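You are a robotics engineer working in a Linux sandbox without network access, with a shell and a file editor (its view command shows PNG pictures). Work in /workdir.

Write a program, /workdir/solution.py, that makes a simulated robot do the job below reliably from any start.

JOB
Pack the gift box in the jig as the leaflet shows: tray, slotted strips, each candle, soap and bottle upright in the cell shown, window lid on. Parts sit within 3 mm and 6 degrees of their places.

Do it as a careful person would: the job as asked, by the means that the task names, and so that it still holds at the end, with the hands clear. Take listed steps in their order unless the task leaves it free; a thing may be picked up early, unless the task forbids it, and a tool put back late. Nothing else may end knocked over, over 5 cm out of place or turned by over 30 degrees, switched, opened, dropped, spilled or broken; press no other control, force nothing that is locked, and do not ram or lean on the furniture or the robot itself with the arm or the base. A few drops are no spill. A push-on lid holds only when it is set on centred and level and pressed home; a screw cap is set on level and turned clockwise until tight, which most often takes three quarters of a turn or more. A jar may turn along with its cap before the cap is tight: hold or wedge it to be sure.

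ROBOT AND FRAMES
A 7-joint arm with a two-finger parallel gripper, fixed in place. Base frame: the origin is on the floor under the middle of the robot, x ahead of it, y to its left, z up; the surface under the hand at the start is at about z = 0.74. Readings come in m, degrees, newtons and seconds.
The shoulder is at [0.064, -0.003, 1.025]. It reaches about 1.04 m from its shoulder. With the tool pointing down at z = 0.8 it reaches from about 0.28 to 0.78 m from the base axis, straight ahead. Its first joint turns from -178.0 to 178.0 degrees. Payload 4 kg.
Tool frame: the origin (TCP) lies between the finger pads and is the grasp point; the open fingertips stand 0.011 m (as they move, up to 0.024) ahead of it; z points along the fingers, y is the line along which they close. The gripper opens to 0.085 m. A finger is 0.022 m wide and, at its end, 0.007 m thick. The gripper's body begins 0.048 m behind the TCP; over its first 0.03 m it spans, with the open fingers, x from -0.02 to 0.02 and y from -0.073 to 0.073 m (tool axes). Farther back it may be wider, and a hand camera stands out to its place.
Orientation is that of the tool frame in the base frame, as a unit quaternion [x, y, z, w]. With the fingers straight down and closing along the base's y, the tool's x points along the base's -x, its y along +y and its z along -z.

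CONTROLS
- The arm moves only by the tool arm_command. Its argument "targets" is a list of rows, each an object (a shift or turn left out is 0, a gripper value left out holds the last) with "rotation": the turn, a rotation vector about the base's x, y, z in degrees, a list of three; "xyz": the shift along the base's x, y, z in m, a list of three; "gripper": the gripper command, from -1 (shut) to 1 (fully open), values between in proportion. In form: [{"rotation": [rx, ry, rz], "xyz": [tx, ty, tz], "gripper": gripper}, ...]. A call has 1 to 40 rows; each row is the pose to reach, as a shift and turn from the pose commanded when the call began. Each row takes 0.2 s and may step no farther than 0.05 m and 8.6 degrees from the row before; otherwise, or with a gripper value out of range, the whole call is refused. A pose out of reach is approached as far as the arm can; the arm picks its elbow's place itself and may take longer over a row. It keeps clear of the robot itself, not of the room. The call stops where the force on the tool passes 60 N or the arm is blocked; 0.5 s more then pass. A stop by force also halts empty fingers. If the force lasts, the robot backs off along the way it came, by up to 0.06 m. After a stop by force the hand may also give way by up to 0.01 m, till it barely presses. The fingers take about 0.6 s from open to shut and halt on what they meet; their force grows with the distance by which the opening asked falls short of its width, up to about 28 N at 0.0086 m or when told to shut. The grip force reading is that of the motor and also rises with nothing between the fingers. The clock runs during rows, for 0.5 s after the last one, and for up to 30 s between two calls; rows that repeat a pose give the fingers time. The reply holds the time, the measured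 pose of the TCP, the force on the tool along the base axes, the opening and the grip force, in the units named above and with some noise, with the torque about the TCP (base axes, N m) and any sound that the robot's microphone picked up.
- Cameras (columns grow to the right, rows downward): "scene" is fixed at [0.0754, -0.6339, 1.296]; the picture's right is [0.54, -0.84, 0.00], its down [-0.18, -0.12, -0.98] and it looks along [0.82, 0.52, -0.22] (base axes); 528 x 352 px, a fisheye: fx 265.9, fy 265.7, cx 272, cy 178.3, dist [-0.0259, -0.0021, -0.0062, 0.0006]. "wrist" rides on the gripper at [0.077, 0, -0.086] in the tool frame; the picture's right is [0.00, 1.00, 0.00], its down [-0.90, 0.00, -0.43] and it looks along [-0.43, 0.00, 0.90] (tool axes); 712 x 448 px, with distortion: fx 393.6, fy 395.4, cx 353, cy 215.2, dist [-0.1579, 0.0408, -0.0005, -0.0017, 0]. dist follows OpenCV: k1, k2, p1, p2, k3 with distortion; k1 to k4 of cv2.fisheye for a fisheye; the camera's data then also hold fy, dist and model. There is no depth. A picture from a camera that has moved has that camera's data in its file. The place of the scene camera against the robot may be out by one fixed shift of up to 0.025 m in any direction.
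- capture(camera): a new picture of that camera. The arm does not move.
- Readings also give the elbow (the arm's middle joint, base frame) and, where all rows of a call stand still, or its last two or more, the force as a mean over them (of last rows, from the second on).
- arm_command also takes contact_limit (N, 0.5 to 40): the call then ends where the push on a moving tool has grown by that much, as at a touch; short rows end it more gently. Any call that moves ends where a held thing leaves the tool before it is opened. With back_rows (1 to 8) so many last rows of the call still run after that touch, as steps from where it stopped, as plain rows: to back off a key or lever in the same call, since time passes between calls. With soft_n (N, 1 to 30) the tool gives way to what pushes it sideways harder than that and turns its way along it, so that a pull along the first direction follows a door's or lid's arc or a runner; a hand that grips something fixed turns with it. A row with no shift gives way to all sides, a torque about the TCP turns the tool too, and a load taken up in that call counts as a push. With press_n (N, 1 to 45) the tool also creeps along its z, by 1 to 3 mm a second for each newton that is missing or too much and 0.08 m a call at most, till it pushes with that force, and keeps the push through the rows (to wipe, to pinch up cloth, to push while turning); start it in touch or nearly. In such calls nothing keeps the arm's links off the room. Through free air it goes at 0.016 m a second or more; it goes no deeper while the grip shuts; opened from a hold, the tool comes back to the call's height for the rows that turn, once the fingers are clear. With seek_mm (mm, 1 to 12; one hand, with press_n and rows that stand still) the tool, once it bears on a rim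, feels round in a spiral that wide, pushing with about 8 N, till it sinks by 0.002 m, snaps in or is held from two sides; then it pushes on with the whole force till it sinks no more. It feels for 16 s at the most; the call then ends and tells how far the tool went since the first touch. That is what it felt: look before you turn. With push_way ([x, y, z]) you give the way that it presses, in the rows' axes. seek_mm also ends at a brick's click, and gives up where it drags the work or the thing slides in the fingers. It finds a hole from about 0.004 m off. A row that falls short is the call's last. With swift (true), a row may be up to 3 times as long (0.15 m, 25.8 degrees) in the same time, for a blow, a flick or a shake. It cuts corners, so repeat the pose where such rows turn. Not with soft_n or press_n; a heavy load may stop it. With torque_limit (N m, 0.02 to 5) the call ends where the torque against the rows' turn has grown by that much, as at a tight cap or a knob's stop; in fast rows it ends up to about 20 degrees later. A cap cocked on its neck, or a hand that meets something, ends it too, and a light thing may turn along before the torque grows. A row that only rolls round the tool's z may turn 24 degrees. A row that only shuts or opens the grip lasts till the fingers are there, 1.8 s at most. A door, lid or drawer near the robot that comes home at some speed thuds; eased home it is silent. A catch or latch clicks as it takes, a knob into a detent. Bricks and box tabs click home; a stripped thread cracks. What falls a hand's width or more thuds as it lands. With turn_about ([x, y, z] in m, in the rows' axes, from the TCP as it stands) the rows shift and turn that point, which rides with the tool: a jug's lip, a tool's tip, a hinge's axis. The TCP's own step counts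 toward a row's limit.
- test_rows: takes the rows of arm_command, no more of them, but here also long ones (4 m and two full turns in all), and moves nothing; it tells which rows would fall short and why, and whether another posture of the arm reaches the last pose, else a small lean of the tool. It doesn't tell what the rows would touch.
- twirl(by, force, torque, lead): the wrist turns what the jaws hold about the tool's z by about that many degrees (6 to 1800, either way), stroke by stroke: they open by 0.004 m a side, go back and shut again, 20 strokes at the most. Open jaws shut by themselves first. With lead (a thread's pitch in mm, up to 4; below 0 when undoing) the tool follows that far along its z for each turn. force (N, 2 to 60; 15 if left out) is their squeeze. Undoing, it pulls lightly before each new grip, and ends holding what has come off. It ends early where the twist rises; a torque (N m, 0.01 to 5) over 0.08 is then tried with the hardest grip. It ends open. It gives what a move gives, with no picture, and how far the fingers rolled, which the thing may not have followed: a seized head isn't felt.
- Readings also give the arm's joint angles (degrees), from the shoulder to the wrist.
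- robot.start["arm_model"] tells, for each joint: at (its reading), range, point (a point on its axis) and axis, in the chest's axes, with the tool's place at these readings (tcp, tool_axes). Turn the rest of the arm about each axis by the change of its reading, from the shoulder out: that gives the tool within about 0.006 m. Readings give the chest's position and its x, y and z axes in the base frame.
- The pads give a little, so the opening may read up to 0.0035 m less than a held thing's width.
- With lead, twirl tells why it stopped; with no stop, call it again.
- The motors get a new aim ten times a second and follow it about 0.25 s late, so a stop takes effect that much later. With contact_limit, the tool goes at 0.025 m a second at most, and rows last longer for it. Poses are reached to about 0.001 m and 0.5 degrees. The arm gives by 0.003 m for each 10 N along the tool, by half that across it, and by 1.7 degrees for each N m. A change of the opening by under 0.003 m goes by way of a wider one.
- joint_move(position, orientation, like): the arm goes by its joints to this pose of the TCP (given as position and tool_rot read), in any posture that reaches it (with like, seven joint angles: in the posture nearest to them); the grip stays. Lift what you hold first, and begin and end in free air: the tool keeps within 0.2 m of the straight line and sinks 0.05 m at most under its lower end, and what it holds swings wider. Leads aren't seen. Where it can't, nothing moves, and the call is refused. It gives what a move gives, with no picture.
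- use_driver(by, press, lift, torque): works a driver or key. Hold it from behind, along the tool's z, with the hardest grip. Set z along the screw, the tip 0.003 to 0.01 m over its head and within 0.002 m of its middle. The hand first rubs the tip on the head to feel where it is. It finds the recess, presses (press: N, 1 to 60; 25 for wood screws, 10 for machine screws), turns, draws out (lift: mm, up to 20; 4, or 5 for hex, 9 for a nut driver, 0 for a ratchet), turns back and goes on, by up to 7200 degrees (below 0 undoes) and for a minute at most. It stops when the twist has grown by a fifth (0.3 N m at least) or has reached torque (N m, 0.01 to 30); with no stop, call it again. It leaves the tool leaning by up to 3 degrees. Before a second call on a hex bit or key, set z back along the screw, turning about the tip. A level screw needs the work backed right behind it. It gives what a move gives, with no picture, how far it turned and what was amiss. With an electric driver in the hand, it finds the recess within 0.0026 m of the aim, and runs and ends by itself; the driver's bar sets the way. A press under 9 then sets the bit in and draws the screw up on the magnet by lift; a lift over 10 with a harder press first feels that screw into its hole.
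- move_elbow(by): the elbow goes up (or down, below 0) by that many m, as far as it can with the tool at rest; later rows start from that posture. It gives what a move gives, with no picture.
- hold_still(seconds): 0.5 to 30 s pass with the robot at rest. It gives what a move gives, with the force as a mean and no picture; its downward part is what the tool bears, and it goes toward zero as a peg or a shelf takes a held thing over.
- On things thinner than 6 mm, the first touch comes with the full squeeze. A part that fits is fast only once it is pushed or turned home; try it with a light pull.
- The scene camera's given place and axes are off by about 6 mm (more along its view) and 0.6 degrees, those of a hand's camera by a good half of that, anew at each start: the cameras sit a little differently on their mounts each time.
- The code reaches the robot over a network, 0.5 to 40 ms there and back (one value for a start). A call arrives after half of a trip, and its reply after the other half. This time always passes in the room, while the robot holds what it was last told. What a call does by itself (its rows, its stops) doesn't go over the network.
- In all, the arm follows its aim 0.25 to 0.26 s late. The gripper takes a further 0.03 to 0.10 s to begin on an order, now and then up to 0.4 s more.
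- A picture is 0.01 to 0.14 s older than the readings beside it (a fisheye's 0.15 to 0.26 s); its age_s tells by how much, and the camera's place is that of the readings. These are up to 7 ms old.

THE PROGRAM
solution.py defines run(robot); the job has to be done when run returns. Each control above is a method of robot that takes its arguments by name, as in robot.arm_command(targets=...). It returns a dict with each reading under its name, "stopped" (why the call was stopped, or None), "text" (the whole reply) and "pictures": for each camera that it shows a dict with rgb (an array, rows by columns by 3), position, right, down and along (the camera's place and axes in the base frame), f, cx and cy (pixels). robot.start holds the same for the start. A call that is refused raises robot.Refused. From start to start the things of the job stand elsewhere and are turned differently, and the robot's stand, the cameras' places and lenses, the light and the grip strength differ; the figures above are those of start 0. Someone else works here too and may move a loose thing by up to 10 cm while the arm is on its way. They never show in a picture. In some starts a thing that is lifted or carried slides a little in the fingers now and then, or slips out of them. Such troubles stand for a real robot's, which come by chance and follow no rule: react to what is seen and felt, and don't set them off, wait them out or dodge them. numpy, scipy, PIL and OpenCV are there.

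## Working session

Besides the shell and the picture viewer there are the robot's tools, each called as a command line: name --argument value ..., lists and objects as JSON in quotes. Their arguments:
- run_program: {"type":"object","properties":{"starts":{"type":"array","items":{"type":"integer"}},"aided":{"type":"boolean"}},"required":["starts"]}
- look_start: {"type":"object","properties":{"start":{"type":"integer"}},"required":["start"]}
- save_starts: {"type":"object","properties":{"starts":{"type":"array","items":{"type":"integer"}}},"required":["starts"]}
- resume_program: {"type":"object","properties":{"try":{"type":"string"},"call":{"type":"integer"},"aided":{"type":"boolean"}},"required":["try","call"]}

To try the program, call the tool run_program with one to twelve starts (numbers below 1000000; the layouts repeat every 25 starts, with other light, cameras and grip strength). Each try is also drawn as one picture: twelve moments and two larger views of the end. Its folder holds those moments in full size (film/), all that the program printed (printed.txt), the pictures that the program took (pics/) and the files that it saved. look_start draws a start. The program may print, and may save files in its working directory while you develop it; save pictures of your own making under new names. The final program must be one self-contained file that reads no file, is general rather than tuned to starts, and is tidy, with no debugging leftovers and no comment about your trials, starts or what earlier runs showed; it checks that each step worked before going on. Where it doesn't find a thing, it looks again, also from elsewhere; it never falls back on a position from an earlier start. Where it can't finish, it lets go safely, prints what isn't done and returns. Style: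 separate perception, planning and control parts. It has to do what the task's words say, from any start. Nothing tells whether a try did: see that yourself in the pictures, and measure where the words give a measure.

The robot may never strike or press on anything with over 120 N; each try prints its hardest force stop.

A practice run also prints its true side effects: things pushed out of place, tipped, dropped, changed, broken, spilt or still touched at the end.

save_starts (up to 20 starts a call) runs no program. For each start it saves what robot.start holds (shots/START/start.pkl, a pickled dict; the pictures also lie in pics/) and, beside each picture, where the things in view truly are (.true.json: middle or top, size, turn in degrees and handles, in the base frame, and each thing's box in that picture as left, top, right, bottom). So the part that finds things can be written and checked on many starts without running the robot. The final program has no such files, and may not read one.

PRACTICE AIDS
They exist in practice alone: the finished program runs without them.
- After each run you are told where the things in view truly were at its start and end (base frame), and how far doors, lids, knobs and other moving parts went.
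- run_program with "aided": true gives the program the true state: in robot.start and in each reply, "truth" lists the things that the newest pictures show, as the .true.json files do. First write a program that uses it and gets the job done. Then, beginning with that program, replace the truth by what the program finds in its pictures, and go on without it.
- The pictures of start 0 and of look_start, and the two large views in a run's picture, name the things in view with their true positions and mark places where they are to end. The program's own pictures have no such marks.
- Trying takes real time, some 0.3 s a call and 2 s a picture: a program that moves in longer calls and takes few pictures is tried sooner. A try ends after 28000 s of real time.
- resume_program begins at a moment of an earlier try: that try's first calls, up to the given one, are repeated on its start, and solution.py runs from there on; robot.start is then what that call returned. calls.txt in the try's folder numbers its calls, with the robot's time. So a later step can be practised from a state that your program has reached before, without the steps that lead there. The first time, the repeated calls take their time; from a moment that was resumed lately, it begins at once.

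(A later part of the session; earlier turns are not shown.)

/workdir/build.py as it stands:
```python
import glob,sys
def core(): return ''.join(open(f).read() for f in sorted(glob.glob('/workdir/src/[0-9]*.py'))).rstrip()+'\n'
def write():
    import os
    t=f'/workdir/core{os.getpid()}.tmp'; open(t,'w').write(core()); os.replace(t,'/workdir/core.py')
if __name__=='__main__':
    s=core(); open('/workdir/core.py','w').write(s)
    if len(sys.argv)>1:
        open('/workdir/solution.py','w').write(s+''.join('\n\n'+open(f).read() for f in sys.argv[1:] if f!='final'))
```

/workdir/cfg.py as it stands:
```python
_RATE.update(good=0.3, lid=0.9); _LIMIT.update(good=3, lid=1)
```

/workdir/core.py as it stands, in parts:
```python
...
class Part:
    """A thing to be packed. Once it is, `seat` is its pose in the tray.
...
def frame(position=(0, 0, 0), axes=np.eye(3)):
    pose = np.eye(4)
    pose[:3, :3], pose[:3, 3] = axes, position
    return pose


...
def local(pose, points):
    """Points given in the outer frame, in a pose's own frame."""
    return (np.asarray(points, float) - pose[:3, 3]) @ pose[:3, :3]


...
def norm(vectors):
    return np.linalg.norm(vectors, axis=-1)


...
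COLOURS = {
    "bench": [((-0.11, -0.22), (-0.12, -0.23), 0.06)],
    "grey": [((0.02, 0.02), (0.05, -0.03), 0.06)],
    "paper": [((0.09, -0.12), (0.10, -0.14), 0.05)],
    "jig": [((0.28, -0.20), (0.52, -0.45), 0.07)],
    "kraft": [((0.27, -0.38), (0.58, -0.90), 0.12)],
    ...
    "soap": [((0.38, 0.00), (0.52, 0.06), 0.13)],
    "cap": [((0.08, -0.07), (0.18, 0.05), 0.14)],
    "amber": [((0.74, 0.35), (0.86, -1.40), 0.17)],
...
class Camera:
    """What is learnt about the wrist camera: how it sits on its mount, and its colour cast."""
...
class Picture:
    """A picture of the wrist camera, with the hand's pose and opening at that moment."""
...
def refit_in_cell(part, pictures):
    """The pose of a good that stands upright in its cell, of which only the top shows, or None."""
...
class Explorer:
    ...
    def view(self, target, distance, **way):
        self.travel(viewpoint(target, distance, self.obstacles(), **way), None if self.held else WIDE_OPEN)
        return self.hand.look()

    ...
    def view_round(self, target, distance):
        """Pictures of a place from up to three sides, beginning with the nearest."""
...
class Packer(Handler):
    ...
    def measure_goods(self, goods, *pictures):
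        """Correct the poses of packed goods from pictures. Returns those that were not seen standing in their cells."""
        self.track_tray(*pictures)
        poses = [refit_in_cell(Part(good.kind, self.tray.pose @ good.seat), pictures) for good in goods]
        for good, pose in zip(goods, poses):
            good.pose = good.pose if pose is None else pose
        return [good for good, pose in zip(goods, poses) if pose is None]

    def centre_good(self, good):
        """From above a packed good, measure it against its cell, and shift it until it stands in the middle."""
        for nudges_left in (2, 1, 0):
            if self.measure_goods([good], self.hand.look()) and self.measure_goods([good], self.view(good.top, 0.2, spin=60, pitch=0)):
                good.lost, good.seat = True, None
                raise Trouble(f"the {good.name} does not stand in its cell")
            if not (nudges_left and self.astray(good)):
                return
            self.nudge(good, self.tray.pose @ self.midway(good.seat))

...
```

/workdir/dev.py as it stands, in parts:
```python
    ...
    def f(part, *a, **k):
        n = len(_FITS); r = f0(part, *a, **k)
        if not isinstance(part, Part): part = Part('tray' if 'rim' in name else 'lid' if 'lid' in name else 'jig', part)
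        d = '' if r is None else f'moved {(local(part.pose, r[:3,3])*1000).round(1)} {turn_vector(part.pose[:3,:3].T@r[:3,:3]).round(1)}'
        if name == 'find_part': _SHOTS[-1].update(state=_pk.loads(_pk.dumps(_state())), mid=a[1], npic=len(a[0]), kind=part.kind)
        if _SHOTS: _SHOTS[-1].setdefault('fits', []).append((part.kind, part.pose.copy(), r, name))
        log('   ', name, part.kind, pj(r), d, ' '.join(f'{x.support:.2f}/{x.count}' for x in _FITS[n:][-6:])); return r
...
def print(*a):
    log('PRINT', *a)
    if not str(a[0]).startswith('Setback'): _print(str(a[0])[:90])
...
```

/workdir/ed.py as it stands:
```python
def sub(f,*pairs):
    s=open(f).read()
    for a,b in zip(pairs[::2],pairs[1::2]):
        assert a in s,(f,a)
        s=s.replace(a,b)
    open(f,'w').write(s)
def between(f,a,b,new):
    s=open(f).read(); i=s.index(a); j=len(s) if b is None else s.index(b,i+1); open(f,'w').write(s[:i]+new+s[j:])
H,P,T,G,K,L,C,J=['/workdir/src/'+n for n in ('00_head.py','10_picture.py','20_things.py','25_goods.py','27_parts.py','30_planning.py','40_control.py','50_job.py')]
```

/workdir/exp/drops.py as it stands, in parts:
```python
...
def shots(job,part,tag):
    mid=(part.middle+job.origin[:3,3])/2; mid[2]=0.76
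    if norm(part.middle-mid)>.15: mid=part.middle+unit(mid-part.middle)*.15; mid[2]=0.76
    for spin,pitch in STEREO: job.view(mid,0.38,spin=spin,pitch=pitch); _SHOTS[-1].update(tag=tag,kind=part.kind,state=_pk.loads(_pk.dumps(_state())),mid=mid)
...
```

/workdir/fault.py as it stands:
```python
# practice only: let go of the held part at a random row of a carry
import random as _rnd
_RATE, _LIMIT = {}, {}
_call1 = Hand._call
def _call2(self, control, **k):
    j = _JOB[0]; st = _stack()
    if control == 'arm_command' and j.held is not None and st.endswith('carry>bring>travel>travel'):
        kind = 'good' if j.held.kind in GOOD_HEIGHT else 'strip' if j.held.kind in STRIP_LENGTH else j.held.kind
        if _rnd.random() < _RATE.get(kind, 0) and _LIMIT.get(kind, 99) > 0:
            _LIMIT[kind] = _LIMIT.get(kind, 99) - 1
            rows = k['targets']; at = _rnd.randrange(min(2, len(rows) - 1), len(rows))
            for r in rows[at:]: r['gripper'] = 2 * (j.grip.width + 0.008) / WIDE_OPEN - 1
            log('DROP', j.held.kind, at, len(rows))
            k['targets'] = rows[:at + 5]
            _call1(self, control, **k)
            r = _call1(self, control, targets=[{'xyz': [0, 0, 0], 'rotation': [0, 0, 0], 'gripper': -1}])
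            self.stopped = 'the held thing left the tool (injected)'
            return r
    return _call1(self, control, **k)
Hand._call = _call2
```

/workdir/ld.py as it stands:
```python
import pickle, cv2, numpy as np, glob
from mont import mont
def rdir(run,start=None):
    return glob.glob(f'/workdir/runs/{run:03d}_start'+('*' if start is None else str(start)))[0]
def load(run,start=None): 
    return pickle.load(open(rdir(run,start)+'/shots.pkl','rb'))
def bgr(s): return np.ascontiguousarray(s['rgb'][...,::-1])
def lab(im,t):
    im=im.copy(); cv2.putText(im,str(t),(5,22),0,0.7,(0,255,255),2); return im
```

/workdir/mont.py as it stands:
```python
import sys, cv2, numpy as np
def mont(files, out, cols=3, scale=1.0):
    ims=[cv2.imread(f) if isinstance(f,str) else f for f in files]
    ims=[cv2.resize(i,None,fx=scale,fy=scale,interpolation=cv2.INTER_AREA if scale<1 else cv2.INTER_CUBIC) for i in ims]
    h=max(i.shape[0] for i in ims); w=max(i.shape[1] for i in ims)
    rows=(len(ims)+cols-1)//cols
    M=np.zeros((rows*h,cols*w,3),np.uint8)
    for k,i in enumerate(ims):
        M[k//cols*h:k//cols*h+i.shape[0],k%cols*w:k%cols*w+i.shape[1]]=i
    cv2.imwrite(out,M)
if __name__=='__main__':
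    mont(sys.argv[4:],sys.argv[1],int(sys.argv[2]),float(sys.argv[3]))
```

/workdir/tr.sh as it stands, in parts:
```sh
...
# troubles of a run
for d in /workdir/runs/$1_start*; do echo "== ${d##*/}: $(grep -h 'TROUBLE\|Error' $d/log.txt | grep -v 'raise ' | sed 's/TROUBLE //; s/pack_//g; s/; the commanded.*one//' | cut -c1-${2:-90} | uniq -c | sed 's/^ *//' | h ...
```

View /workdir/v/o.png

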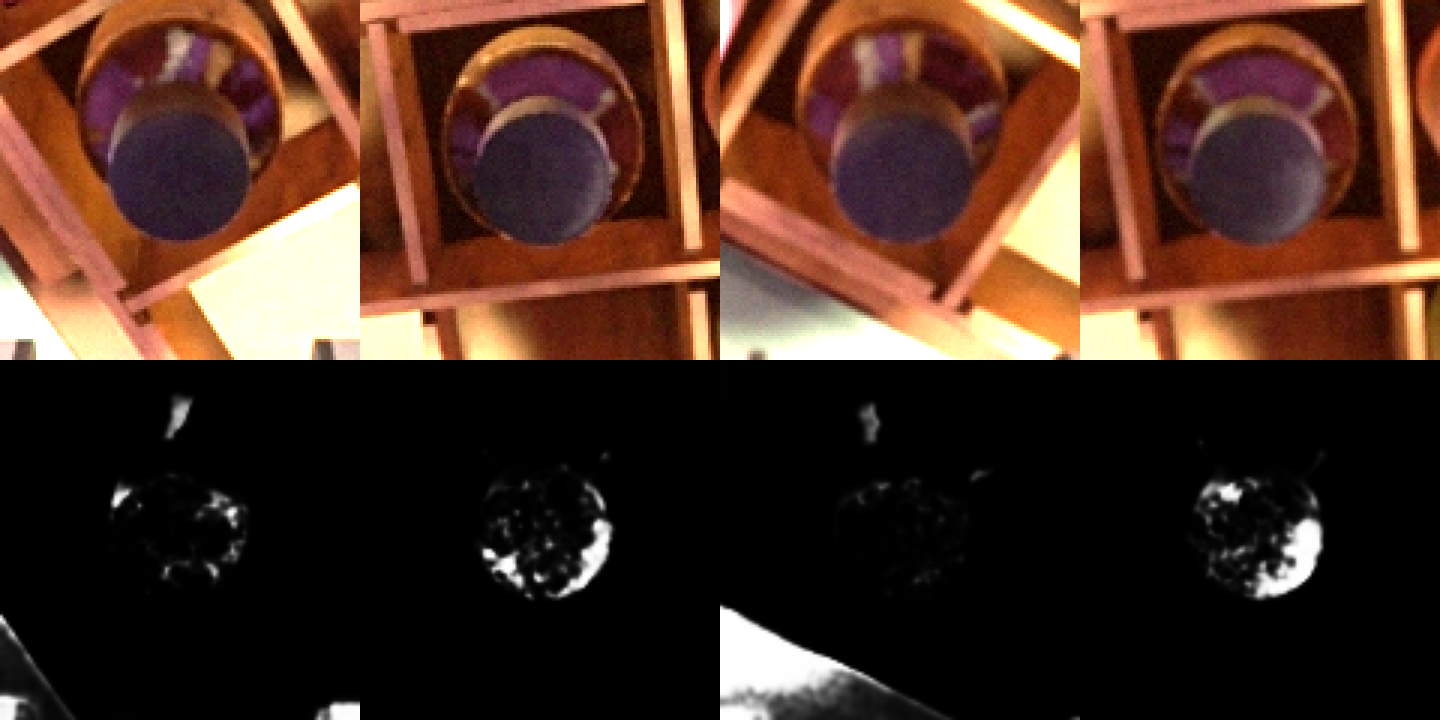

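```bash
cd /workdir && cat > t37.py <<'EOF'
from ld import *; from core import *; import core,sys
def pic(s,cast):
    c=Camera(); c.mount=s['mount']; c.cast=cast
    return Picture(s,c,frame(s['tp'],s['tR']),s['w'])
cases=[]
for d in sorted(glob.glob('runs/04[79]_start*')+glob.glob('runs/050_start*')):
    S=pickle.load(open(d+'/shots.pkl','rb')); cast=pickle.load(open(d+'/state_end.pkl','rb'))['cast']
    for i,s in enumerate(S):
        G=[f for f in s.get('fits',[]) if f[3]=='refit_in_cell']
        if len(G)==1 and G[0][0]=='bottle': cases.append((d[5:],i,s,cast,G[0][1],G[0][2]))
old=core.COLOURS['cap']
for name,col in (('old',old),('wide',[((0.08,-0.07),(0.18,0.05),0.14),((0.18,0.05),(0.42,0.34),0.14)]),('one',[((0.08,-0.07),(0.42,0.34),0.15)])):
    core.COLOURS['cap']=col; miss=[];dev=[]
    for d,i,s,cast,g,r in cases:
        q=refit_in_cell(Part('bottle',g),[pic(s,cast)])
        if q is None: miss.append((d,i))
        elif r is None: print(name,d,i,(local(g,q[:3,3])*1000).round(1))
        else: dev.append(norm(q[:3,3]-r[:3,3])*1000)
    print(name,len(cases),'missed',miss,'dev',np.round(np.sort(dev)[-5:],2))
EOF
python3 t37.py
```

```text
old 115 missed [('050_start118', 77), ('050_start118', 78), ('050_start119', 107), ('050_start120', 76), ('050_start120', 77), ('050_start121', 126), ('050_start124', 95)] dev [0. 0. 0. 0. 0.]
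wide 050_start118 77 [-0.1  0.3  0. ]
wide 050_start118 78 [-0.4 -0.5  0. ]
wide 050_start119 107 [ 0.1 -1.   0. ]
wide 050_start120 76 [ 0.2 -0.4  0. ]
wide 050_start120 77 [-0.  -0.7 -0. ]
wide 050_start121 126 [-0.3  0.9 -0. ]
wide 050_start124 95 [-0.8  0.7 -0. ]
wide 115 missed [] dev [0.07 0.09 0.11 0.13 1.12]
one 050_start118 77 [-0.1  0.3  0. ]
one 050_start118 78 [-0.4 -0.5  0. ]
one 050_start119 107 [ 0.2 -1.1  0. ]
one 050_start120 76 [ 0.2 -0.4  0. ]
one 050_start120 77 [ 0.  -0.7 -0. ]
one 050_start121 126 [-0.4  0.9  0. ]
one 050_start124 95 [-0.8  0.7 -0. ]
one 115 missed [] dev [0.06 0.07 0.1  0.11 1.11]
```

```bash
cd /workdir && cat > e.py <<'EOF'
from ed import *
sub(P,'"cap": [((0.08, -0.07), (0.18, 0.05), 0.14)]','"cap": [((0.08, -0.07), (0.42, 0.34), 0.15)]')
sub(J,'self.measure_goods([good], self.view(good.top, 0.2, spin=60, pitch=0))','self.measure_goods([good], *self.view_round(good.top, 0.22))')
EOF
python3 e.py; grep -h "refit_in_cell .* None" runs/049_start*/log.txt runs/050_start*/log.txt | cut -c1-40 | awk '{print $2}' | sort | uniq -c; for s in 119 121; do grep -B24 -m1 'tray does not go in' runs/050_start$s/log.txt | cut -c1-175 | sed 's/pack_tray>//'; done; grep -B10 -A12 -m1 'met something on their way' runs/050_start118/log.txt | cut -c1-175
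```

```text
     12 bottle
      1 candle
#30 PIC 14 measure_jig
    refit_jig jig [-0.1 0.3 0. ] yaw -0.02 lean [0. -0.] moved [-0.1 0.3 0. ] [0. -0. -0.] 1.00/116
#31 t54 fetch>travel>travel n12 e[-0. 0.2 -0.5] 0.3 p[282.4 204.6 115.8] F[-0.4 0.8 0.1] M[-0. 0.01 -0.01] w21.9 
#32 PIC 15 fetch>spot
    refit tray [364.8 170.7 -8.9] yaw 93.11 lean [-0. -0.83] moved [-0. -0.4 -1.2] [-0.3 0.3 -0.1] 0.96/81 0.94/90 0.92/165 0.92/165
TAKE tray [364.8 170.7 -8.9] yaw 93.11 lean [-0. -0.83] tilt 1 w3/22 lift0 slant20
#33 t56 fetch>take n3 e[-0.2 -0.8 0.7] 0.3 p[281.7 205.2 65.8] F[-0.2 0.2 -0.1] M[0.04 0. 0.01] w21.9 
#34 t57 fetch>take>feel n6 e[-0.7 -0.4 0.7] 0.3 p[282.5 204.8 37.7] F[-0.8 0.6 -0.9] M[0.01 0.02 -0.05] w21.9 
#35 t59 fetch>take>grip n1 e[1.2 0.3 -1.1] 0.2 p[282.7 205.6 39.1] F[0.9 0.6 -3.3] M[0.08 -0.07 0.02] w3.0 
#36 t65 carry>bring>travel>travel n23 e[-1.2 -0.4 0.2] 0.6 p[-37.4 -79.6 122.2] F[-0.3 -0.1 0.1] M[0.03 0.02 0.01] w3.0 
#37 PIC 16 carry
    refit_held tray [2.6 -0.6 74.2] yaw 179.39 lean [0.24 0.2 ] moved [-0.4 -0.4 0. ] [0. -0. -0.2] 0.77/56 0.77/56 0.53/40
#38 t66 lower_onto n3 e[0.4 -0.8 0.5] 0.2 p[-39.1 -80.6 64.2] F[-0.5 -0.1 0.7] M[0.05 0.07 -0.05] w3.0 
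#39 t67 lower_onto>settle n1 e[-0. 0.9 -0.1] 0.1 p[-38.7 -79. 64.5] F[-0.2 0.4 0.7] M[0.05 0.04 0.03] w3.0 
#40 t68 lower_onto>feel n3 e[2.8 0.1 -7.8] 0.2 p[-38.6 -79.7 59.8] F[0.5 -0.1 -0.5] M[-0.04 -0.04 0.01] w3.0 STOP row 3: touch 
#41 t70 lower_onto>press n4 e[-0.5 0.6 1.5] 0.5 p[-38.6 -79.1 58.2] F[1.7 0.3 -2.7] M[0.01 -0.36 0. ] w3.0 
#42 t71 lower_onto>press n4 e[-0.2 -0.5 -0.1] 0.3 p[-38.4 -77.8 58.2] F[0.2 -1.3 -1.4] M[0.01 -0.3 0.11] w3.3 
#43 t72 lower_onto>press n4 e[0.1 -0.1 0.9] 0.3 p[-38.8 -77.8 57.4] F[1.3 -1.5 -3. ] M[0.01 -0.4 0.13] w3.3 
#44 t74 lower_onto>press n4 e[-0.6 -1.2 -0.9] 0.4 p[-39.7 -77.2 58.1] F[0. -2.8 -3.3] M[-0.01 -0.27 0.19] w3.3 
#45 t75 lower_onto>press n4 e[0.2 0.1 0.4] 0.0 p[-40. -77.1 57.8] F[-0.8 -4.4 -3.4] M[0. -0.31 0.2 ] w3.3 
#46 t76 lower_onto>press n4 e[0.4 -1.2 -0.3] 0.3 p[-40.3 -76.6 58.2] F[-1.3 -7. -3. ] M[0.01 -0.25 0.32] w3.3 
#47 t78 lower_onto>press n4 e[0.1 0. 0.1] 0.2 p[-40.5 -76.6 58.1] F[1.1 -6. -3.5] M[-0.02 -0.25 0.31] w3.3 
#48 t79 lower_onto>press n4 e[0.8 -0.5 0.2] 0.2 p[-41.3 -75.3 58.2] F[0.9 -5.6 -1.5] M[0.01 -0.15 0.31] w3.3 
#49 t80 lower_onto>press n4 e[0. 0. 0.] 0.0 p[-41.3 -75.3 58.2] F[0.9 -6.2 -3.2] M[-0.05 -0.2 0.3 ] w3.3 
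TROUBLE the tray does not go in | lower_onto
#25 PIC 11 locate_tray_and_goods
#26 t48 locate_tray_and_goods>travel>travel n7 e[-1.5 0.5 -1. ] 0.5 p[339.9 20.2 331.4] F[-0.1 -0.4 -0.3] M[-0.01 -0.03 -0.03] w85.1 
#27 PIC 12 locate_tray_and_goods
#28 t49 locate_tray_and_goods>travel>travel n6 e[1.8 1.7 0.7] 0.4 p[313.8 -142. 330.9] F[-0.2 0.2 0.2] M[-0.02 -0.01 -0.02] w85.1 
#29 PIC 13 locate_tray_and_goods
CHECKPOINT s04 29 real 84
#30 t57 measure_jig>travel>travel n10 e[-0.3 0.2 0.3] 0.4 p[12.1 -70.5 171.3] F[-0.2 0.3 -0.6] M[0.05 -0.03 0.01] w85.1 
#31 PIC 14 measure_jig
    refit_jig jig [0.7 0.5 0. ] yaw -0.09 lean [0. 0.01] moved [0.7 0.5 0. ] [0. 0. -0.1] 1.00/108
#32 t60 fetch>travel>travel n14 e[2.6 -0.2 -0.8] 0.5 p[421.9 121.5 119.4] F[-0.9 0.4 0.1] M[0. -0.02 -0.01] w22.4 
#33 PIC 15 fetch>spot
    refit tray [359.5 182.4 -9.1] yaw 15.94 lean [-2.04 0.38] moved [0.3 -0. -1.6] [0.6 0.3 0.1] 0.95/87 0.97/103 0.95/189 0.95/189
TAKE tray [359.5 182.4 -9.1] yaw 15.94 lean [-2.04 0.38] tilt 2 w3/22 lift0 slant9
#34 t62 fetch>take n3 e[-0.4 0.1 0.1] 0.2 p[420.1 119.8 68.5] F[0.7 0.7 -0.2] M[-0.01 -0.04 -0. ] w22.4 
#35 t63 fetch>take>feel n6 e[-1. 0.5 -0.7] 0.1 p[419.8 118.4 41.2] F[-0. -0.2 -0.6] M[0.01 0.02 -0.03] w22.4 
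#36 t64 fetch>take>grip n1 e[-0.1 0.1 0.2] 0.1 p[419.8 118.3 41. ] F[-1. -0.4 0.1] M[-0.04 0.01 -0.03] w2.9 
#37 t68 carry>bring>travel>travel n17 e[0. -0.2 0.8] 0.2 p[39.7 -79.1 122.6] F[0.4 0.1 0.2] M[-0.02 0. 0.03] w2.9 
#38 PIC 16 carry
    refit_held tray [0.1 0.8 74.4] yaw -0.04 lean [0.43 -0.04] moved [0.5 -0.2 0. ] [0.1 -0.1 -0. ] 0.53/31 0.57/33 0.51/26
#39 t70 lower_onto n3 e[0.1 0.2 0.1] 0.1 p[39.2 -79.2 65.2] F[-0.7 0.7 0.9] M[-0.03 0.01 0. ] w2.9 
#40 t71 lower_onto>feel n3 e[0.5 0.5 -3.2] 0.1 p[39.1 -79.4 55.5] F[-0.6 0.5 -0.5] M[-0.04 -0.06 -0.07] w2.9 STOP row 3: touch 
#41 t72 lower_onto>press n4 e[0.1 0.3 1.2] 0.4 p[39.4 -79.7 54.3] F[1.1 1.6 -1.3] M[-0.05 -0.33 -0.02] w2.9 
#42 t74 lower_onto>press n4 e[0. -0.1 0.2] 0.1 p[41.2 -79.6 54.1] F[-0.8 1.6 -1.6] M[-0.05 -0.31 -0.04] w2.9 
#43 t74 lower_onto>feel n3 e[2.1 0.1 -13.3] 0.1 p[41.1 -79.7 53.9] F[-1.4 0.8 -0.1] M[-0.03 0.04 0.03] w2.9 STOP row 2: touch 
TROUBLE the tray does not go in | lower_onto
CHECKPOINT s04 29 real 84
#30 t58 pack_tray>measure_jig>travel>travel n10 e[-2.1 -1.3 -4.4] 0.4 p[18.9 -72.4 175.2] F[0.3 -1.1 0.5] M[-0. -0.02 0.02] w85.2 
#31 PIC 14 pack_tray>measure_jig
    refit_jig jig [-0.2 -0.2 0. ] yaw -0.05 lean [0. -0.01] moved [-0.2 -0.2 0. ] [0. -0. -0.1] 1.00/114
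#32 t62 pack_tray>fetch>travel>travel n12 e[-0.7 3.3 2.4] 0.3 p[283.6 13.9 110.3] F[0.2 -0.1 -0.4] M[-0.01 -0.04 0.01] w21.5 
#33 PIC 15 pack_tray>fetch>spot
    refit tray [324.3 90.6 -8.1] yaw 180.00 lean [0.34 -0.26] moved [0.6 -0.1 -0.2] [0.2 0.2 -0.1] 0.91/100 0.88/106 0.89/204 0.89/204
TAKE tray [324.3 90.6 -8.1] yaw 180.00 lean [0.34 -0.26] tilt 0 w3/22 lift0 slant0
#34 t63 pack_tray>fetch>take n3 e[1.9 -1.9 0.1] 0.1 p[280.2 8.9 65.5] F[-0.4 0. 0.1] M[0.02 -0.01 -0.02] w21.5 
#35 t64 pack_tray>fetch>take>feel n6 e[0.3 -0.9 -18.3] 0.1 p[281.7 10. 55.9] F[0.1 0.6 -0.7] M[0.03 0.04 -0.02] w21.5 STOP row 4: touch 
TROUBLE the fingers met something on their way to the tray | pack_tray>fetch>take
PRINT Setback while putting the tray into the jig: the fingers met something on their way to the tray.
#36 t66 recover>back_off>feel n4 e[-0.2 -0.6 0.2] 0.0 p[281.9 9.1 95.7] F[-0.3 -0.8 -0.2] M[0.06 0.01 0.02] w21.5 
#37 t69 recover>seek>travel>travel n7 e[0.8 0.4 -1.2] 0.3 p[245.7 103.4 299.3] F[-0.1 -0.3 -0.9] M[0.01 -0.02 0.03] w85.1 
#38 PIC 16 recover>seek
#39 t72 recover>seek>travel>travel n14 e[-1.4 1.8 -0.1] 0.0 p[287.7 -35.6 278. ] F[1.4 -0.8 0.1] M[0.01 -0.01 -0.02] w85.1 
#40 PIC 17 recover>seek
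#41 t76 recover>seek>travel>travel n14 e[-0.8 1.2 0.8] 0.2 p[394.4 56.3 297.6] F[-0.1 -0.5 0.2] M[0.03 -0. -0.01] w85.1 
#42 PIC 18 recover>seek
    find_part tray [351.9 102.3 -8.3] yaw -0.07 lean [-0.17 -0.14] moved [-27.6 -11.7 -0.4] [-0.2 -0.8 179.9] 0.93/849 0.93/851 0.03/4 0.15/20 0.09/24 0.09/22
#43 t80 recover>seek>travel>travel n4 e[-0.5 -0.7 -1.7] 0.2 p[376.8 83. 196.7] F[-0.7 1. -0.3] M[-0. -0.04 0.01] w85.1 
#44 PIC 19 recover>seek
#45 t84 recover>seek>travel>travel n13 e[-1. -0.1 -1.2] 0.3 p[323.4 19.7 177.3] F[0.4 -0.1 -0.2] M[-0.08 -0.01 -0.02] w85.1 
```

```bash
cd /workdir && cat mock2.py | head -70; python3 build.py; (time timeout 560 python3 mock2.py 0 1 2 3 4 5 6 7 8 9 10 11 12 > mock_a.log 2>&1) 2>&1 | grep real & timeout 560 python3 mock2.py 13 14 15 16 17 18 19 20 21 22 23 24 > mock_b.log 2>&1; wait; cat mock_a.log mock_b.log | cut -c1-200
```

```text
"kinematic mock of the whole job"
from mock import *
import traceback
class R:
    class Refused(Exception): pass
    def __init__(s):
        s.T=from_polar((45,.45,1.06,0,0,0)); s.w=.085; s.t=0; s.job=None; s.start=s.rep(); s.n=0
    def rep(s):
        c=s.T@frame(LENS)
        return {'position':s.T[:3,3],'tool_rot':Rotation.from_matrix(s.T[:3,:3]).as_quat(),'gripper_width':s.w,'wrist_force':[0,0,0],'moment':[0,0,0],'joint angles':[0]*7,'stopped':None,
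          'pictures':{'wrist':dict(position=c[:3,3],right=c[:3,0],down=c[:3,1],along=c[:3,2])}}
    def arm_command(s,targets,**k):
        T0=s.T; s.n+=1
        for r in targets:
            T=frame(T0[:3,3]+r['xyz'],turn(r['rotation'])@T0[:3,:3]); d,a=apart(T,s.T); assert d<=.05 and a<=8.6,(d,a)
            assert reachable(T,False),('unreach',posture(T)); s.T=T; s.t+=.2
            if 'gripper' in r: s.w=(r['gripper']+1)/2*.085 or s.width
        s.t+=.5; return s.rep()
    def joint_move(s,position,orientation,like): s.T=frame(position,Rotation.from_quat(orientation).as_matrix()); return s.rep()
    def capture(s,camera): return s.rep()
def play(k,tweak=None):
    W=world(k); r=R(); job=Packer(r); c=core
    c.Picture=lambda d,cam,tool,o:__import__("types").SimpleNamespace(tool=tool); c.find_jig=lambda p:W['jig']; c.calibrate_on_jig=lambda j,p:Fit(j,1,99); c.find_plan=lambda *a:W['plan']; c.read_plan=lambda *a:W['layout']
    c.find_rack=lambda *a:W['rack']; c.find_lid=lambda *a:Fit(W['lid'],1,99); c.find_tray=lambda *a:Fit(W['tray'],1,99); c.find_goods=lambda *a:[Part(*g) for g in W['goods']]
    c.refit=lambda p,_:p.pose; c.refit_jig=lambda p,_:p; c.refit_rim=lambda p,*_:p; c.refit_held=lambda p,_:p.pose; c.refit_in_cell=lambda p,_:p.pose
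    c.find_part=lambda p,*a:(level(p.pose,0.752) if p.kind=='lid' else level(p.pose,0.746) if p.pose[2,3]==W['jig'][2,3] else p.pose)
    take=job.take
    def t(part,grip): r.width=grip.width; take(part,grip)
    job.take=t
    lo=job.lower_onto
    def l(goal,*a): lo(goal,*a); job.hand.go(job.carrying(goal))
    job.lower_onto=l
    job.meet_wall=lambda along,across:job.hand.go(shifted(job.hand.aim,along*DIP_GAP[job.held.kind]))
    rel=job.release
    def rl():
        low=place(job.hand.pose@job.in_hand,part_skin(job.held.kind))[:,2].min()
        if low<0.75: job.hand.go(raised(job.hand.aim,0.752-low))
        rel()
    job.release=rl
    if tweak: tweak(job,W,r)
    c.refit_seated_lid=lambda g,_:g
    while job.pending():
        name,step=job.pending()[0]
        try: step()
        except Exception as e: print(k,name,[f.name for f in traceback.extract_tb(e.__traceback__)][2:],e); return
    print(k,'ok',r.n,round(r.t))
if __name__=='__main__':
    for k in map(int,sys.argv[1:]) if sys.argv[1:] else range(25): play(k)
real	0m0.574s
0 finding the jig ['view_round', 'view', 'travel', 'travel', 'move', 'follow'] 'text'
1 finding the jig ['view_round', 'view', 'travel', 'travel', 'move', 'follow'] 'text'
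2 finding the jig ['view_round', 'view', 'travel', 'travel', 'move', 'follow'] 'text'
3 finding the jig ['view_round', 'view', 'travel', 'travel', 'move', 'follow'] 'text'
4 finding the jig ['view_round', 'view', 'travel', 'travel', 'move', 'follow'] 'text'
5 finding the jig ['view_round', 'view', 'travel', 'travel', 'move', 'follow'] 'text'
6 finding the jig ['view_round', 'view', 'travel', 'travel', 'move', 'follow'] 'text'
7 finding the jig ['view_round', 'view', 'travel', 'travel', 'move', 'follow'] 'text'
8 finding the jig ['view_round', 'view', 'travel', 'travel', 'move', 'follow'] 'text'
9 finding the jig ['view_round', 'view', 'travel', 'travel', 'move', 'follow'] 'text'
10 finding the jig ['view_round', 'view', 'travel', 'travel', 'move', 'follow'] 'text'
11 finding the jig ['view_round', 'view', 'travel', 'travel', 'move', 'follow'] 'text'
12 finding the jig ['view_round', 'view', 'travel', 'travel', 'move', 'follow'] 'text'
13 finding the jig ['view_round', 'view', 'travel', 'travel', 'move', 'follow'] 'text'
14 finding the jig ['view_round', 'view', 'travel', 'travel', 'move', 'follow'] 'text'
15 finding the jig ['view_round', 'view', 'travel', 'travel', 'move', 'follow'] 'text'
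16 finding the jig ['view_round', 'view', 'travel', 'travel', 'move', 'follow'] 'text'
17 finding the jig ['view_round', 'view', 'travel', 'travel', 'move', 'follow'] 'text'
18 finding the jig ['view_round', 'view', 'travel', 'travel', 'move', 'follow'] 'text'
19 finding the jig ['view_round', 'view', 'travel', 'travel', 'move', 'follow'] 'text'
20 finding the jig ['view_round', 'view', 'travel', 'travel', 'move', 'follow'] 'text'
21 finding the jig ['view_round', 'view', 'travel', 'travel', 'move', 'follow'] 'text'
22 finding the jig ['view_round', 'view', 'travel', 'travel', 'move', 'follow'] 'text'
23 finding the jig ['view_round', 'view', 'travel', 'travel', 'move', 'follow'] 'text'
24 finding the jig ['view_round', 'view', 'travel', 'travel', 'move', 'follow'] 'text'
```

```bash
cd /workdir && sed -i "s/'stopped':None,/'stopped':None,'text':'',/" mock2.py; (timeout 560 python3 mock2.py 0 1 2 3 4 5 6 7 8 9 10 11 12 > mock_a.log 2>&1) & sleep 1; timeout 560 python3 mock2.py 13 14 15 16 17 18 19 20 21 22 23 24 > mock_b.log 2>&1; wait; cat mock_a.log mock_b.log | cut -c1-200
```

```text
0 ok 263 432
1 ok 252 413
2 ok 253 422
3 ok 251 412
4 ok 252 411
5 ok 267 443
6 ok 237 385
7 ok 253 416
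8 ok 253 413
9 ok 253 413
10 ok 252 412
11 ok 237 382
12 ok 253 419
13 ok 253 418
14 ok 252 412
15 ok 252 413
16 ok 238 384
17 ok 253 415
18 ok 252 411
19 ok 252 412
20 ok 237 385
21 ok 253 418
22 ok 253 414
23 ok 252 419
24 ok 253 412
```

```bash
cd /workdir && echo "_RATE.update(good=0.25, lid=0.7, strip=0.3); _LIMIT.update(good=3, lid=1, strip=1)" > cfg.py && python3 build.py dev.py fault.py cfg.py
```

```text
(no output)
```

run_program --starts '[117,118,120,125,126,127,128,129]' --aided true

```text
start 117: the program ran to its end; ended at 1820 s after 1164 calls; force stops 0; side effects: favour on the floor; picture: runs/053_start117/film.png
truly, at the start (base frame, m): kraft tray middle [0.605, 0.34, 0.766], turned -45.0 degrees; long strip middle [0.037, 0.679, 0.762], turned -44.0 degrees; long strip middle [0.06, 0.702, 0.762], turned -44.0 degrees; short strip middle [-0.032, 0.608, 0.762], turned -44.0 degrees; short strip middle [-0.009, 0.631, 0.762], turned -44.0 degrees; short strip middle [0.014, 0.655, 0.762], turned -44.0 degrees; green candle middle [0.212, 0.395, 0.766], turned 174.0 degrees; oil bottle middle [0.537, 0.015, 0.77], turned -51.0 degrees; pink soap middle [0.544, 0.124, 0.773], turned -70.0 degrees; green candle middle [0.457, 0.238, 0.772], turned 103.0 degrees; oil bottle middle [0.301, 0.213, 0.773], turned -26.0 degrees; pink soap middle [0.741, 0.237, 0.767], turned -27.0 degrees; green candle middle [0.384, 0.132, 0.769], turned 15.0 degrees; oil bottle middle [0.255, 0.31, 0.77], turned -113.0 degrees; pink soap middle [0.634, 0.086, 0.767], turned -122.0 degrees; green candle middle [0.416, 0.33, 0.772], turned 110.0 degrees
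truly, at the end (base frame, m): kraft tray middle [0.312, 0.507, 0.774], turned -45.0 degrees; long strip middle [0.293, 0.489, 0.776], turned -45.0 degrees; long strip middle [0.331, 0.527, 0.776], turned -45.0 degrees; short strip middle [0.35, 0.47, 0.776], turned -135.0 degrees; short strip middle [0.312, 0.508, 0.776], turned -135.0 degrees; short strip middle [0.275, 0.545, 0.776], turned -135.0 degrees; green candle middle [0.331, 0.564, 0.784], turned -156.0 degrees; oil bottle middle [0.368, 0.525, 0.788], turned 7.0 degrees; pink soap middle [0.293, 0.602, 0.785], turned -9.0 degrees; green candle middle [0.33, 0.487, 0.784], turned 133.0 degrees; oil bottle middle [0.256, 0.488, 0.788], turned 6.0 degrees; pink soap middle [0.294, 0.451, 0.785], turned 3.0 degrees; green candle middle [0.217, -0.294, 0.019], turned 155.0 degrees; oil bottle middle [0.255, 0.563, 0.788], turned -97.0 degrees; pink soap middle [0.292, 0.526, 0.785], turned -145.0 degrees; green candle middle [0.218, 0.526, 0.784], turned 140.0 degrees
Stopped. Not done: filling row 3, column 4; checking the goods; putting the lid on.

start 118: the program ran to its end; ended at 971 s after 635 calls; force stops 0; side effects: none; picture: runs/053_start118/film.png
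truly, at the start (base frame, m): kraft tray middle [0.668, -0.187, 0.766], turned -90.0 degrees; long strip middle [0.501, 0.464, 0.762], turned -88.0 degrees; long strip middle [0.534, 0.466, 0.762], turned -88.0 degrees; short strip middle [0.402, 0.461, 0.762], turned -88.0 degrees; short strip middle [0.435, 0.462, 0.762], turned -88.0 degrees; short strip middle [0.468, 0.463, 0.762], turned -88.0 degrees; green candle middle [0.408, 0.245, 0.766], turned -179.0 degrees; oil bottle middle [0.468, -0.293, 0.776], turned 47.0 degrees; pink soap middle [0.55, -0.214, 0.773], turned -6.0 degrees; green candle middle [0.393, -0.083, 0.772], turned -80.0 degrees; oil bottle middle [0.48, -0.032, 0.773], turned 92.0 degrees; pink soap middle [0.735, 0.078, 0.767], turned -154.0 degrees; green candle middle [0.385, -0.216, 0.772], turned -22.0 degrees; oil bottle middle [0.5, -0.393, 0.77], turned -43.0 degrees; pink soap middle [0.586, -0.034, 0.77], turned -178.0 degrees; green candle middle [0.455, -0.218, 0.772], turned -119.0 degrees
truly, at the end (base frame, m): kraft tray middle [0.58, 0.138, 0.774], turned -90.0 degrees; long strip middle [0.553, 0.138, 0.776], turned -90.0 degrees; long strip middle [0.606, 0.138, 0.776], turned -90.0 degrees; short strip middle [0.58, 0.086, 0.776], turned -179.0 degrees; short strip middle [0.58, 0.138, 0.776], turned 1.0 degrees; short strip middle [0.579, 0.191, 0.776], turned 179.0 degrees; green candle middle [0.58, 0.112, 0.784], turned 122.0 degrees; oil bottle middle [0.579, 0.217, 0.788], turned 106.0 degrees; pink soap middle [0.632, 0.218, 0.785], turned 39.0 degrees; green candle middle [0.633, 0.165, 0.784], turned -50.0 degrees; oil bottle middle [0.633, 0.112, 0.788], turned 107.0 degrees; pink soap middle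 [0.526, 0.111, 0.785], turned -154.0 degrees; green candle middle [0.525, 0.058, 0.784], turned 22.0 degrees; oil bottle middle [0.58, 0.059, 0.788], turned 2.0 degrees; pink soap middle [0.581, 0.164, 0.785], turned -118.0 degrees; green candle middle [0.527, 0.218, 0.784], turned -59.0 degrees
The gift box is packed.

start 120: the program ran to its end; ended at 945 s after 589 calls; force stops 0; side effects: none; picture: runs/053_start120/film.png
truly, at the start (base frame, m): kraft tray middle [0.733, -0.26, 0.766], turned -92.0 degrees; long strip middle [0.505, 0.483, 0.762], turned -91.0 degrees; long strip middle [0.538, 0.483, 0.762], turned -91.0 degrees; short strip middle [0.406, 0.485, 0.762], turned -91.0 degrees; short strip middle [0.439, 0.485, 0.762], turned -91.0 degrees; short strip middle [0.472, 0.484, 0.762], turned -91.0 degrees; green candle middle [0.711, -0.055, 0.772], turned -92.0 degrees; oil bottle middle [0.45, -0.39, 0.77], turned -170.0 degrees; pink soap middle [0.421, -0.319, 0.773], turned 91.0 degrees; green candle middle [0.416, -0.083, 0.772], turned 21.0 degrees; oil bottle middle [0.419, -0.233, 0.776], turned 31.0 degrees; pink soap middle [0.579, -0.312, 0.773], turned -33.0 degrees; green candle middle [0.583, -0.383, 0.766], turned 164.0 degrees; oil bottle middle [0.517, -0.073, 0.776], turned -23.0 degrees; pink soap middle [0.42, 0.177, 0.767], turned -39.0 degrees; green candle middle [0.628, -0.095, 0.772], turned -37.0 degrees
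truly, at the end (base frame, m): kraft tray middle [0.58, 0.137, 0.774], turned -90.0 degrees; long strip middle [0.553, 0.136, 0.776], turned -90.0 degrees; long strip middle [0.606, 0.138, 0.776], turned 90.0 degrees; short strip middle [0.579, 0.084, 0.776], turned -179.0 degrees; short strip middle [0.58, 0.137, 0.776], turned -179.0 degrees; short strip middle [0.58, 0.19, 0.776], turned -178.0 degrees; green candle middle [0.525, 0.058, 0.784], turned -85.0 degrees; oil bottle middle [0.526, 0.165, 0.788], turned -109.0 degrees; pink soap middle [0.633, 0.058, 0.785], turned 137.0 degrees; green candle middle [0.632, 0.164, 0.784], turned 51.0 degrees; oil bottle middle [0.633, 0.111, 0.788], turned 77.0 degrees; pink soap middle [0.526, 0.111, 0.785], turned 26.0 degrees; green candle middle [0.527, 0.218, 0.784], turned -136.0 degrees; oil bottle middle [0.58, 0.218, 0.788], turned 7.0 degrees; pink soap middle [0.58, 0.163, 0.785], turned -99.0 degrees; green candle middle [0.579, 0.112, 0.784], turned -4.0 degrees
The gift box is packed.

start 125: the program ran to its end; ended at 843 s after 518 calls; force stops 0; side effects: none; picture: runs/053_start125/film.png
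truly, at the start (base frame, m): kraft tray middle [0.694, -0.23, 0.766], turned -82.0 degrees; long strip middle [0.538, 0.478, 0.762], turned -92.0 degrees; green candle middle [0.552, -0.036, 0.77], turned 55.0 degrees; oil bottle middle [0.39, -0.304, 0.776], turned -119.0 degrees; pink soap middle [0.499, -0.154, 0.773], turned 57.0 degrees; green candle middle [0.518, -0.381, 0.766], turned -50.0 degrees; oil bottle middle [0.454, -0.22, 0.776], turned -3.0 degrees; pink soap middle [0.397, 0.216, 0.767], turned 58.0 degrees; green candle middle [0.361, -0.231, 0.769], turned -121.0 degrees; oil bottle middle [0.404, -0.378, 0.77], turned 72.0 degrees; pink soap middle [0.738, -0.001, 0.759], turned 179.0 degrees; green candle middle [0.408, -0.152, 0.772], turned -90.0 degrees; oil bottle middle [0.403, 0.009, 0.77], turned -40.0 degrees; pink soap middle [0.556, -0.283, 0.773], turned 76.0 degrees; window lid middle [0.72, 0.541, 0.783], turned 119.0 degrees; favour board middle [0.568, -0.187, 0.743], turned -90.0 degrees
truly, at the end (base frame, m): kraft tray middle [0.58, 0.137, 0.774], turned -90.0 degrees; long strip middle [0.554, 0.138, 0.776], turned 90.0 degrees; long strip middle [0.606, 0.137, 0.776], turned -90.0 degrees; short strip middle [0.58, 0.084, 0.776], turned 178.0 degrees; short strip middle [0.58, 0.137, 0.776], turned 180.0 degrees; short strip middle [0.58, 0.19, 0.776], turned 180.0 degrees; green candle middle [0.579, 0.111, 0.784], turned 117.0 degrees; oil bottle middle [0.526, 0.164, 0.788], turned -59.0 degrees; pink soap middle [0.633, 0.217, 0.785], turned 101.0 degrees; green candle middle [0.632, 0.164, 0.784], turned 39.0 degrees; oil bottle middle [0.633, 0.111, 0.788], turned 35.0 degrees; pink soap middle [0.632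, 0.057, 0.785], turned 28.0 degrees; green candle middle [0.526, 0.058, 0.784], turned -77.0 degrees; oil bottle middle [0.58, 0.058, 0.788], turned 132.0 degrees; pink soap middle [0.526, 0.111, 0.785], turned 59.0 degrees; green candle middle [0.527, 0.217, 0.784], turned -45.0 degrees
The gift box is packed.

start 126: the program ran to its end; ended at 850 s after 526 calls; force stops 0; side effects: none; picture: runs/053_start126/film.png
truly, at the start (base frame, m): kraft tray middle [0.678, -0.136, 0.766], turned -90.0 degrees; long strip middle [0.5, 0.484, 0.762], turned -88.0 degrees; long strip middle [0.533, 0.485, 0.762], turned -88.0 degrees; short strip middle [0.401, 0.481, 0.762], turned -88.0 degrees; short strip middle [0.434, 0.482, 0.762], turned -88.0 degrees; short strip middle [0.467, 0.483, 0.762], turned -88.0 degrees; green candle middle [0.429, 0.179, 0.766], turned 19.0 degrees; oil bottle middle [0.555, -0.155, 0.776], turned 165.0 degrees; pink soap middle [0.545, -0.224, 0.773], turned -89.0 degrees; green candle middle [0.484, -0.162, 0.772], turned 107.0 degrees; oil bottle middle [0.421, -0.319, 0.77], turned -131.0 degrees; pink soap middle [0.425, 0.098, 0.767], turned 98.0 degrees; green candle middle [0.373, -0.169, 0.769], turned -96.0 degrees; oil bottle middle [0.615, -0.293, 0.773], turned -20.0 degrees; pink soap middle [0.347, 0.138, 0.767], turned -63.0 degrees; green candle middle [0.494, -0.33, 0.766], turned 88.0 degrees
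truly, at the end (base frame, m): kraft tray middle [0.58, 0.189, 0.774], turned -90.0 degrees; long strip middle [0.553, 0.19, 0.776], turned -90.0 degrees; long strip middle [0.606, 0.19, 0.776], turned -90.0 degrees; short strip middle [0.58, 0.136, 0.776], turned -180.0 degrees; short strip middle [0.58, 0.19, 0.776], turned -179.0 degrees; short strip middle [0.58, 0.242, 0.776], turned -180.0 degrees; green candle middle [0.526, 0.269, 0.784], turned 19.0 degrees; oil bottle middle [0.579, 0.267, 0.788], turned -156.0 degrees; pink soap middle [0.526, 0.163, 0.785], turned -91.0 degrees; green candle middle [0.578, 0.163, 0.784], turned -163.0 degrees; oil bottle middle [0.632, 0.163, 0.788], turned -71.0 degrees; pink soap middle [0.633, 0.11, 0.785], turned 160.0 degrees; green candle middle [0.525, 0.108, 0.784], turned -36.0 degrees; oil bottle middle [0.578, 0.11, 0.788], turned 11.0 degrees; pink soap middle [0.632, 0.268, 0.785], turned -63.0 degrees; green candle middle [0.633, 0.216, 0.784], turned 134.0 degrees
The gift box is packed.

start 127: the program ran to its end; ended at 772 s after 493 calls; force stops 0; side effects: none; picture: runs/053_start127/film.png
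truly, at the start (base frame, m): kraft tray middle [0.768, -0.137, 0.766], turned -90.0 degrees; long strip middle [0.602, 0.525, 0.762], turned -93.0 degrees; long strip middle [0.635, 0.523, 0.762], turned -93.0 degrees; short strip middle [0.503, 0.529, 0.762], turned -93.0 degrees; short strip middle [0.536, 0.528, 0.762], turned -93.0 degrees; short strip middle [0.569, 0.526, 0.762], turned -93.0 degrees; green candle middle [0.566, -0.154, 0.772], turned 89.0 degrees; oil bottle middle [0.57, -0.102, 0.776], turned -90.0 degrees; pink soap middle [0.493, 0.074, 0.767], turned 123.0 degrees; green candle middle [0.488, -0.273, 0.772], turned -90.0 degrees; oil bottle middle [0.513, 0.168, 0.77], turned -19.0 degrees; pink soap middle [0.749, -0.324, 0.767], turned 64.0 degrees; green candle middle [0.533, -0.334, 0.766], turned 85.0 degrees; oil bottle middle [0.608, -0.327, 0.77], turned -155.0 degrees; pink soap middle [0.504, 0.013, 0.771], turned -56.0 degrees; green candle middle [0.502, -0.166, 0.772], turned -117.0 degrees
truly, at the end (base frame, m): kraft tray middle [0.679, 0.189, 0.774], turned -90.0 degrees; long strip middle [0.653, 0.188, 0.776], turned -90.0 degrees; long strip middle [0.706, 0.188, 0.776], turned -90.0 degrees; short strip middle [0.68, 0.136, 0.776], turned -180.0 degrees; short strip middle [0.68, 0.189, 0.776], turned -180.0 degrees; short strip middle [0.68, 0.242, 0.776], turned -180.0 degrees; green candle middle [0.679, 0.162, 0.784], turned 98.0 degrees; oil bottle middle [0.68, 0.108, 0.788], turned -60.0 degrees; pink soap middle [0.732, 0.108, 0.785], turned 123.0 degrees; green candle middle [0.626, 0.108, 0.784], turned -59.0 degrees; oil bottle middle [0.679, 0.268, 0.788], turned -19.0 degrees; pink soap middle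 [0.625, 0.162, 0.785], turned 108.0 degrees; green candle middle [0.625, 0.268, 0.784], turned 145.0 degrees; oil bottle middle [0.732, 0.162, 0.788], turned -107.0 degrees; pink soap middle [0.679, 0.214, 0.785], turned -39.0 degrees; green candle middle [0.731, 0.215, 0.784], turned -116.0 degrees
The gift box is packed.

start 128: the program ran to its end; ended at 871 s after 566 calls; force stops 0; side effects: none; picture: runs/053_start128/film.png
truly, at the start (base frame, m): kraft tray middle [0.66, 0.276, 0.766], turned -26.0 degrees; long strip middle [0.033, 0.605, 0.762], turned -47.0 degrees; long strip middle [0.057, 0.628, 0.762], turned -47.0 degrees; short strip middle [-0.04, 0.538, 0.762], turned -47.0 degrees; short strip middle [-0.016, 0.56, 0.762], turned -47.0 degrees; short strip middle [0.009, 0.583, 0.762], turned -47.0 degrees; green candle middle [0.557, -0.049, 0.766], turned -172.0 degrees; oil bottle middle [0.381, 0.059, 0.773], turned -137.0 degrees; pink soap middle [0.39, 0.137, 0.773], turned -38.0 degrees; green candle middle [0.47, -0.02, 0.77], turned 128.0 degrees; oil bottle middle [0.359, 0.241, 0.774], turned 173.0 degrees; pink soap middle [0.476, 0.151, 0.773], turned -125.0 degrees; green candle middle [0.303, 0.138, 0.769], turned 22.0 degrees; oil bottle middle [0.6, 0.021, 0.77], turned -79.0 degrees; pink soap middle [0.157, 0.338, 0.767], turned -17.0 degrees; green candle middle [0.229, 0.282, 0.766], turned 101.0 degrees
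truly, at the end (base frame, m): kraft tray middle [0.312, 0.437, 0.774], turned -45.0 degrees; long strip middle [0.293, 0.419, 0.776], turned -45.0 degrees; long strip middle [0.33, 0.457, 0.776], turned -45.0 degrees; short strip middle [0.349, 0.401, 0.776], turned -135.0 degrees; short strip middle [0.312, 0.438, 0.776], turned -135.0 degrees; short strip middle [0.274, 0.475, 0.776], turned -135.0 degrees; green candle middle [0.216, 0.455, 0.784], turned -97.0 degrees; oil bottle middle [0.255, 0.419, 0.788], turned -77.0 degrees; pink soap middle [0.292, 0.531, 0.785], turned 6.0 degrees; green candle middle [0.329, 0.419, 0.784], turned -171.0 degrees; oil bottle middle [0.369, 0.456, 0.788], turned -174.0 degrees; pink soap middle [0.293, 0.38, 0.785], turned -63.0 degrees; green candle middle [0.329, 0.344, 0.784], turned 53.0 degrees; oil bottle middle [0.367, 0.381, 0.788], turned -38.0 degrees; pink soap middle [0.405, 0.419, 0.785], turned -52.0 degrees; green candle middle [0.33, 0.493, 0.784], turned 108.0 degrees
The gift box is packed.

start 129: the program ran to its end; ended at 1010 s after 654 calls; force stops 0; side effects: none; picture: runs/053_start129/film.png
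truly, at the start (base frame, m): kraft tray middle [0.708, 0.371, 0.766], turned -132.0 degrees; long strip middle [0.078, 0.639, 0.762], turned -41.0 degrees; long strip middle [0.1, 0.664, 0.762], turned -41.0 degrees; short strip middle [0.013, 0.565, 0.762], turned -41.0 degrees; short strip middle [0.035, 0.59, 0.762], turned -41.0 degrees; short strip middle [0.056, 0.615, 0.762], turned -41.0 degrees; green candle middle [0.349, 0.233, 0.769], turned 177.0 degrees; oil bottle middle [0.299, 0.288, 0.77], turned -165.0 degrees; pink soap middle [0.646, 0.016, 0.767], turned -123.0 degrees; green candle middle [0.395, 0.163, 0.772], turned -20.0 degrees; oil bottle middle [0.2, 0.289, 0.77], turned 113.0 degrees; pink soap middle [0.572, 0.492, 0.767], turned -159.0 degrees; green candle middle [0.431, 0.091, 0.77], turned -132.0 degrees; oil bottle middle [0.703, 0.148, 0.773], turned -149.0 degrees; pink soap middle [0.21, 0.392, 0.767], turned 179.0 degrees; green candle middle [0.603, -0.028, 0.766], turned -126.0 degrees
truly, at the end (base frame, m): kraft tray middle [0.347, 0.473, 0.774], turned -45.0 degrees; long strip middle [0.328, 0.455, 0.776], turned -45.0 degrees; long strip middle [0.366, 0.492, 0.776], turned -45.0 degrees; short strip middle [0.385, 0.436, 0.776], turned -135.0 degrees; short strip middle [0.31, 0.511, 0.776], turned -135.0 degrees; green candle middle [0.366, 0.529, 0.784], turned -124.0 degrees; oil bottle middle [0.403, 0.492, 0.788], turned -164.0 degrees; pink soap middle [0.329, 0.49, 0.785], turned -63.0 degrees; green candle middle [0.366, 0.378, 0.784], turned 19.0 degrees; oil bottle middle [0.291, 0.529, 0.788], turned 113.0 degrees; pink soap middle [0.329, 0.417, 0.785], turned -144.0 degrees; green candle middle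 [0.253, 0.491, 0.784], turned -72.0 degrees; oil bottle middle [0.404, 0.416, 0.788], turned -120.0 degrees; pink soap middle [0.328, 0.565, 0.785], turned 179.0 degrees; green candle middle [0.367, 0.454, 0.784], turned -66.0 degrees; oil bottle middle [0.291, 0.453, 0.788], turned -83.0 degrees
The gift box is packed.
```

```bash
cd /workdir; for d in runs/053_start*; do echo "== ${d##*/}: $(grep -h 'DROP\|TROUBLE\|Error' $d/log.txt | grep -v injected | sed 's/TROUBLE //; s/pack_//g; s/; the commanded.*one//; s/a move ended early (stopped in//' | cut -c1-90 | uniq -c | sed 's/^ *1 //' | head -14 | tr '\n' ';')"; done
```

```text
== 053_start117: DROP short 8 18;DROP soap 2 15; row 9: the held thing left the tool) | good>carry>bring>travel>travel;DROP soap 17 19;DROP candle 5 14;     10 the candle was not found | recover>seek;
== 053_start118: DROP short 15 18;there is no free path | strip>carry>bring>travel;DROP bottle 12 13;DROP lid 7 18;
== 053_start120: the strip's first end did not find its place on the wall | strip>slot_in>meet_wall;DROP short 14 17; row 7: the held thing left the tool) | strip>carry>bring>travel>travel;DROP candle 13 14;the fingers missed the soap | good>fetch>take; row 7: the held thing left the tool) | good>carry>bring>travel>travel;
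== 053_start125: DROP long 2 15;the long strip could not be grasped where it was | strip>fetch;DROP bottle 15 16;DROP lid 5 15;
== 053_start126: DROP long 6 13;DROP soap 9 11;DROP soap 9 14;DROP bottle 13 16;
== 053_start127: DROP bottle 3 18;DROP soap 8 12;DROP candle 11 14;
== 053_start128: DROP long 6 14;DROP candle 2 11;DROP soap 9 13;DROP soap 6 13; row 8: the held thing left the tool) | good>carry>bring>travel>travel;DROP lid 10 14;
== 053_start129: DROP long 9 14;DROP bottle 11 13;DROP candle 8 15;the fingers missed the bottle | good>fetch>take;DROP bottle 11 19;DROP lid 2 14;
```

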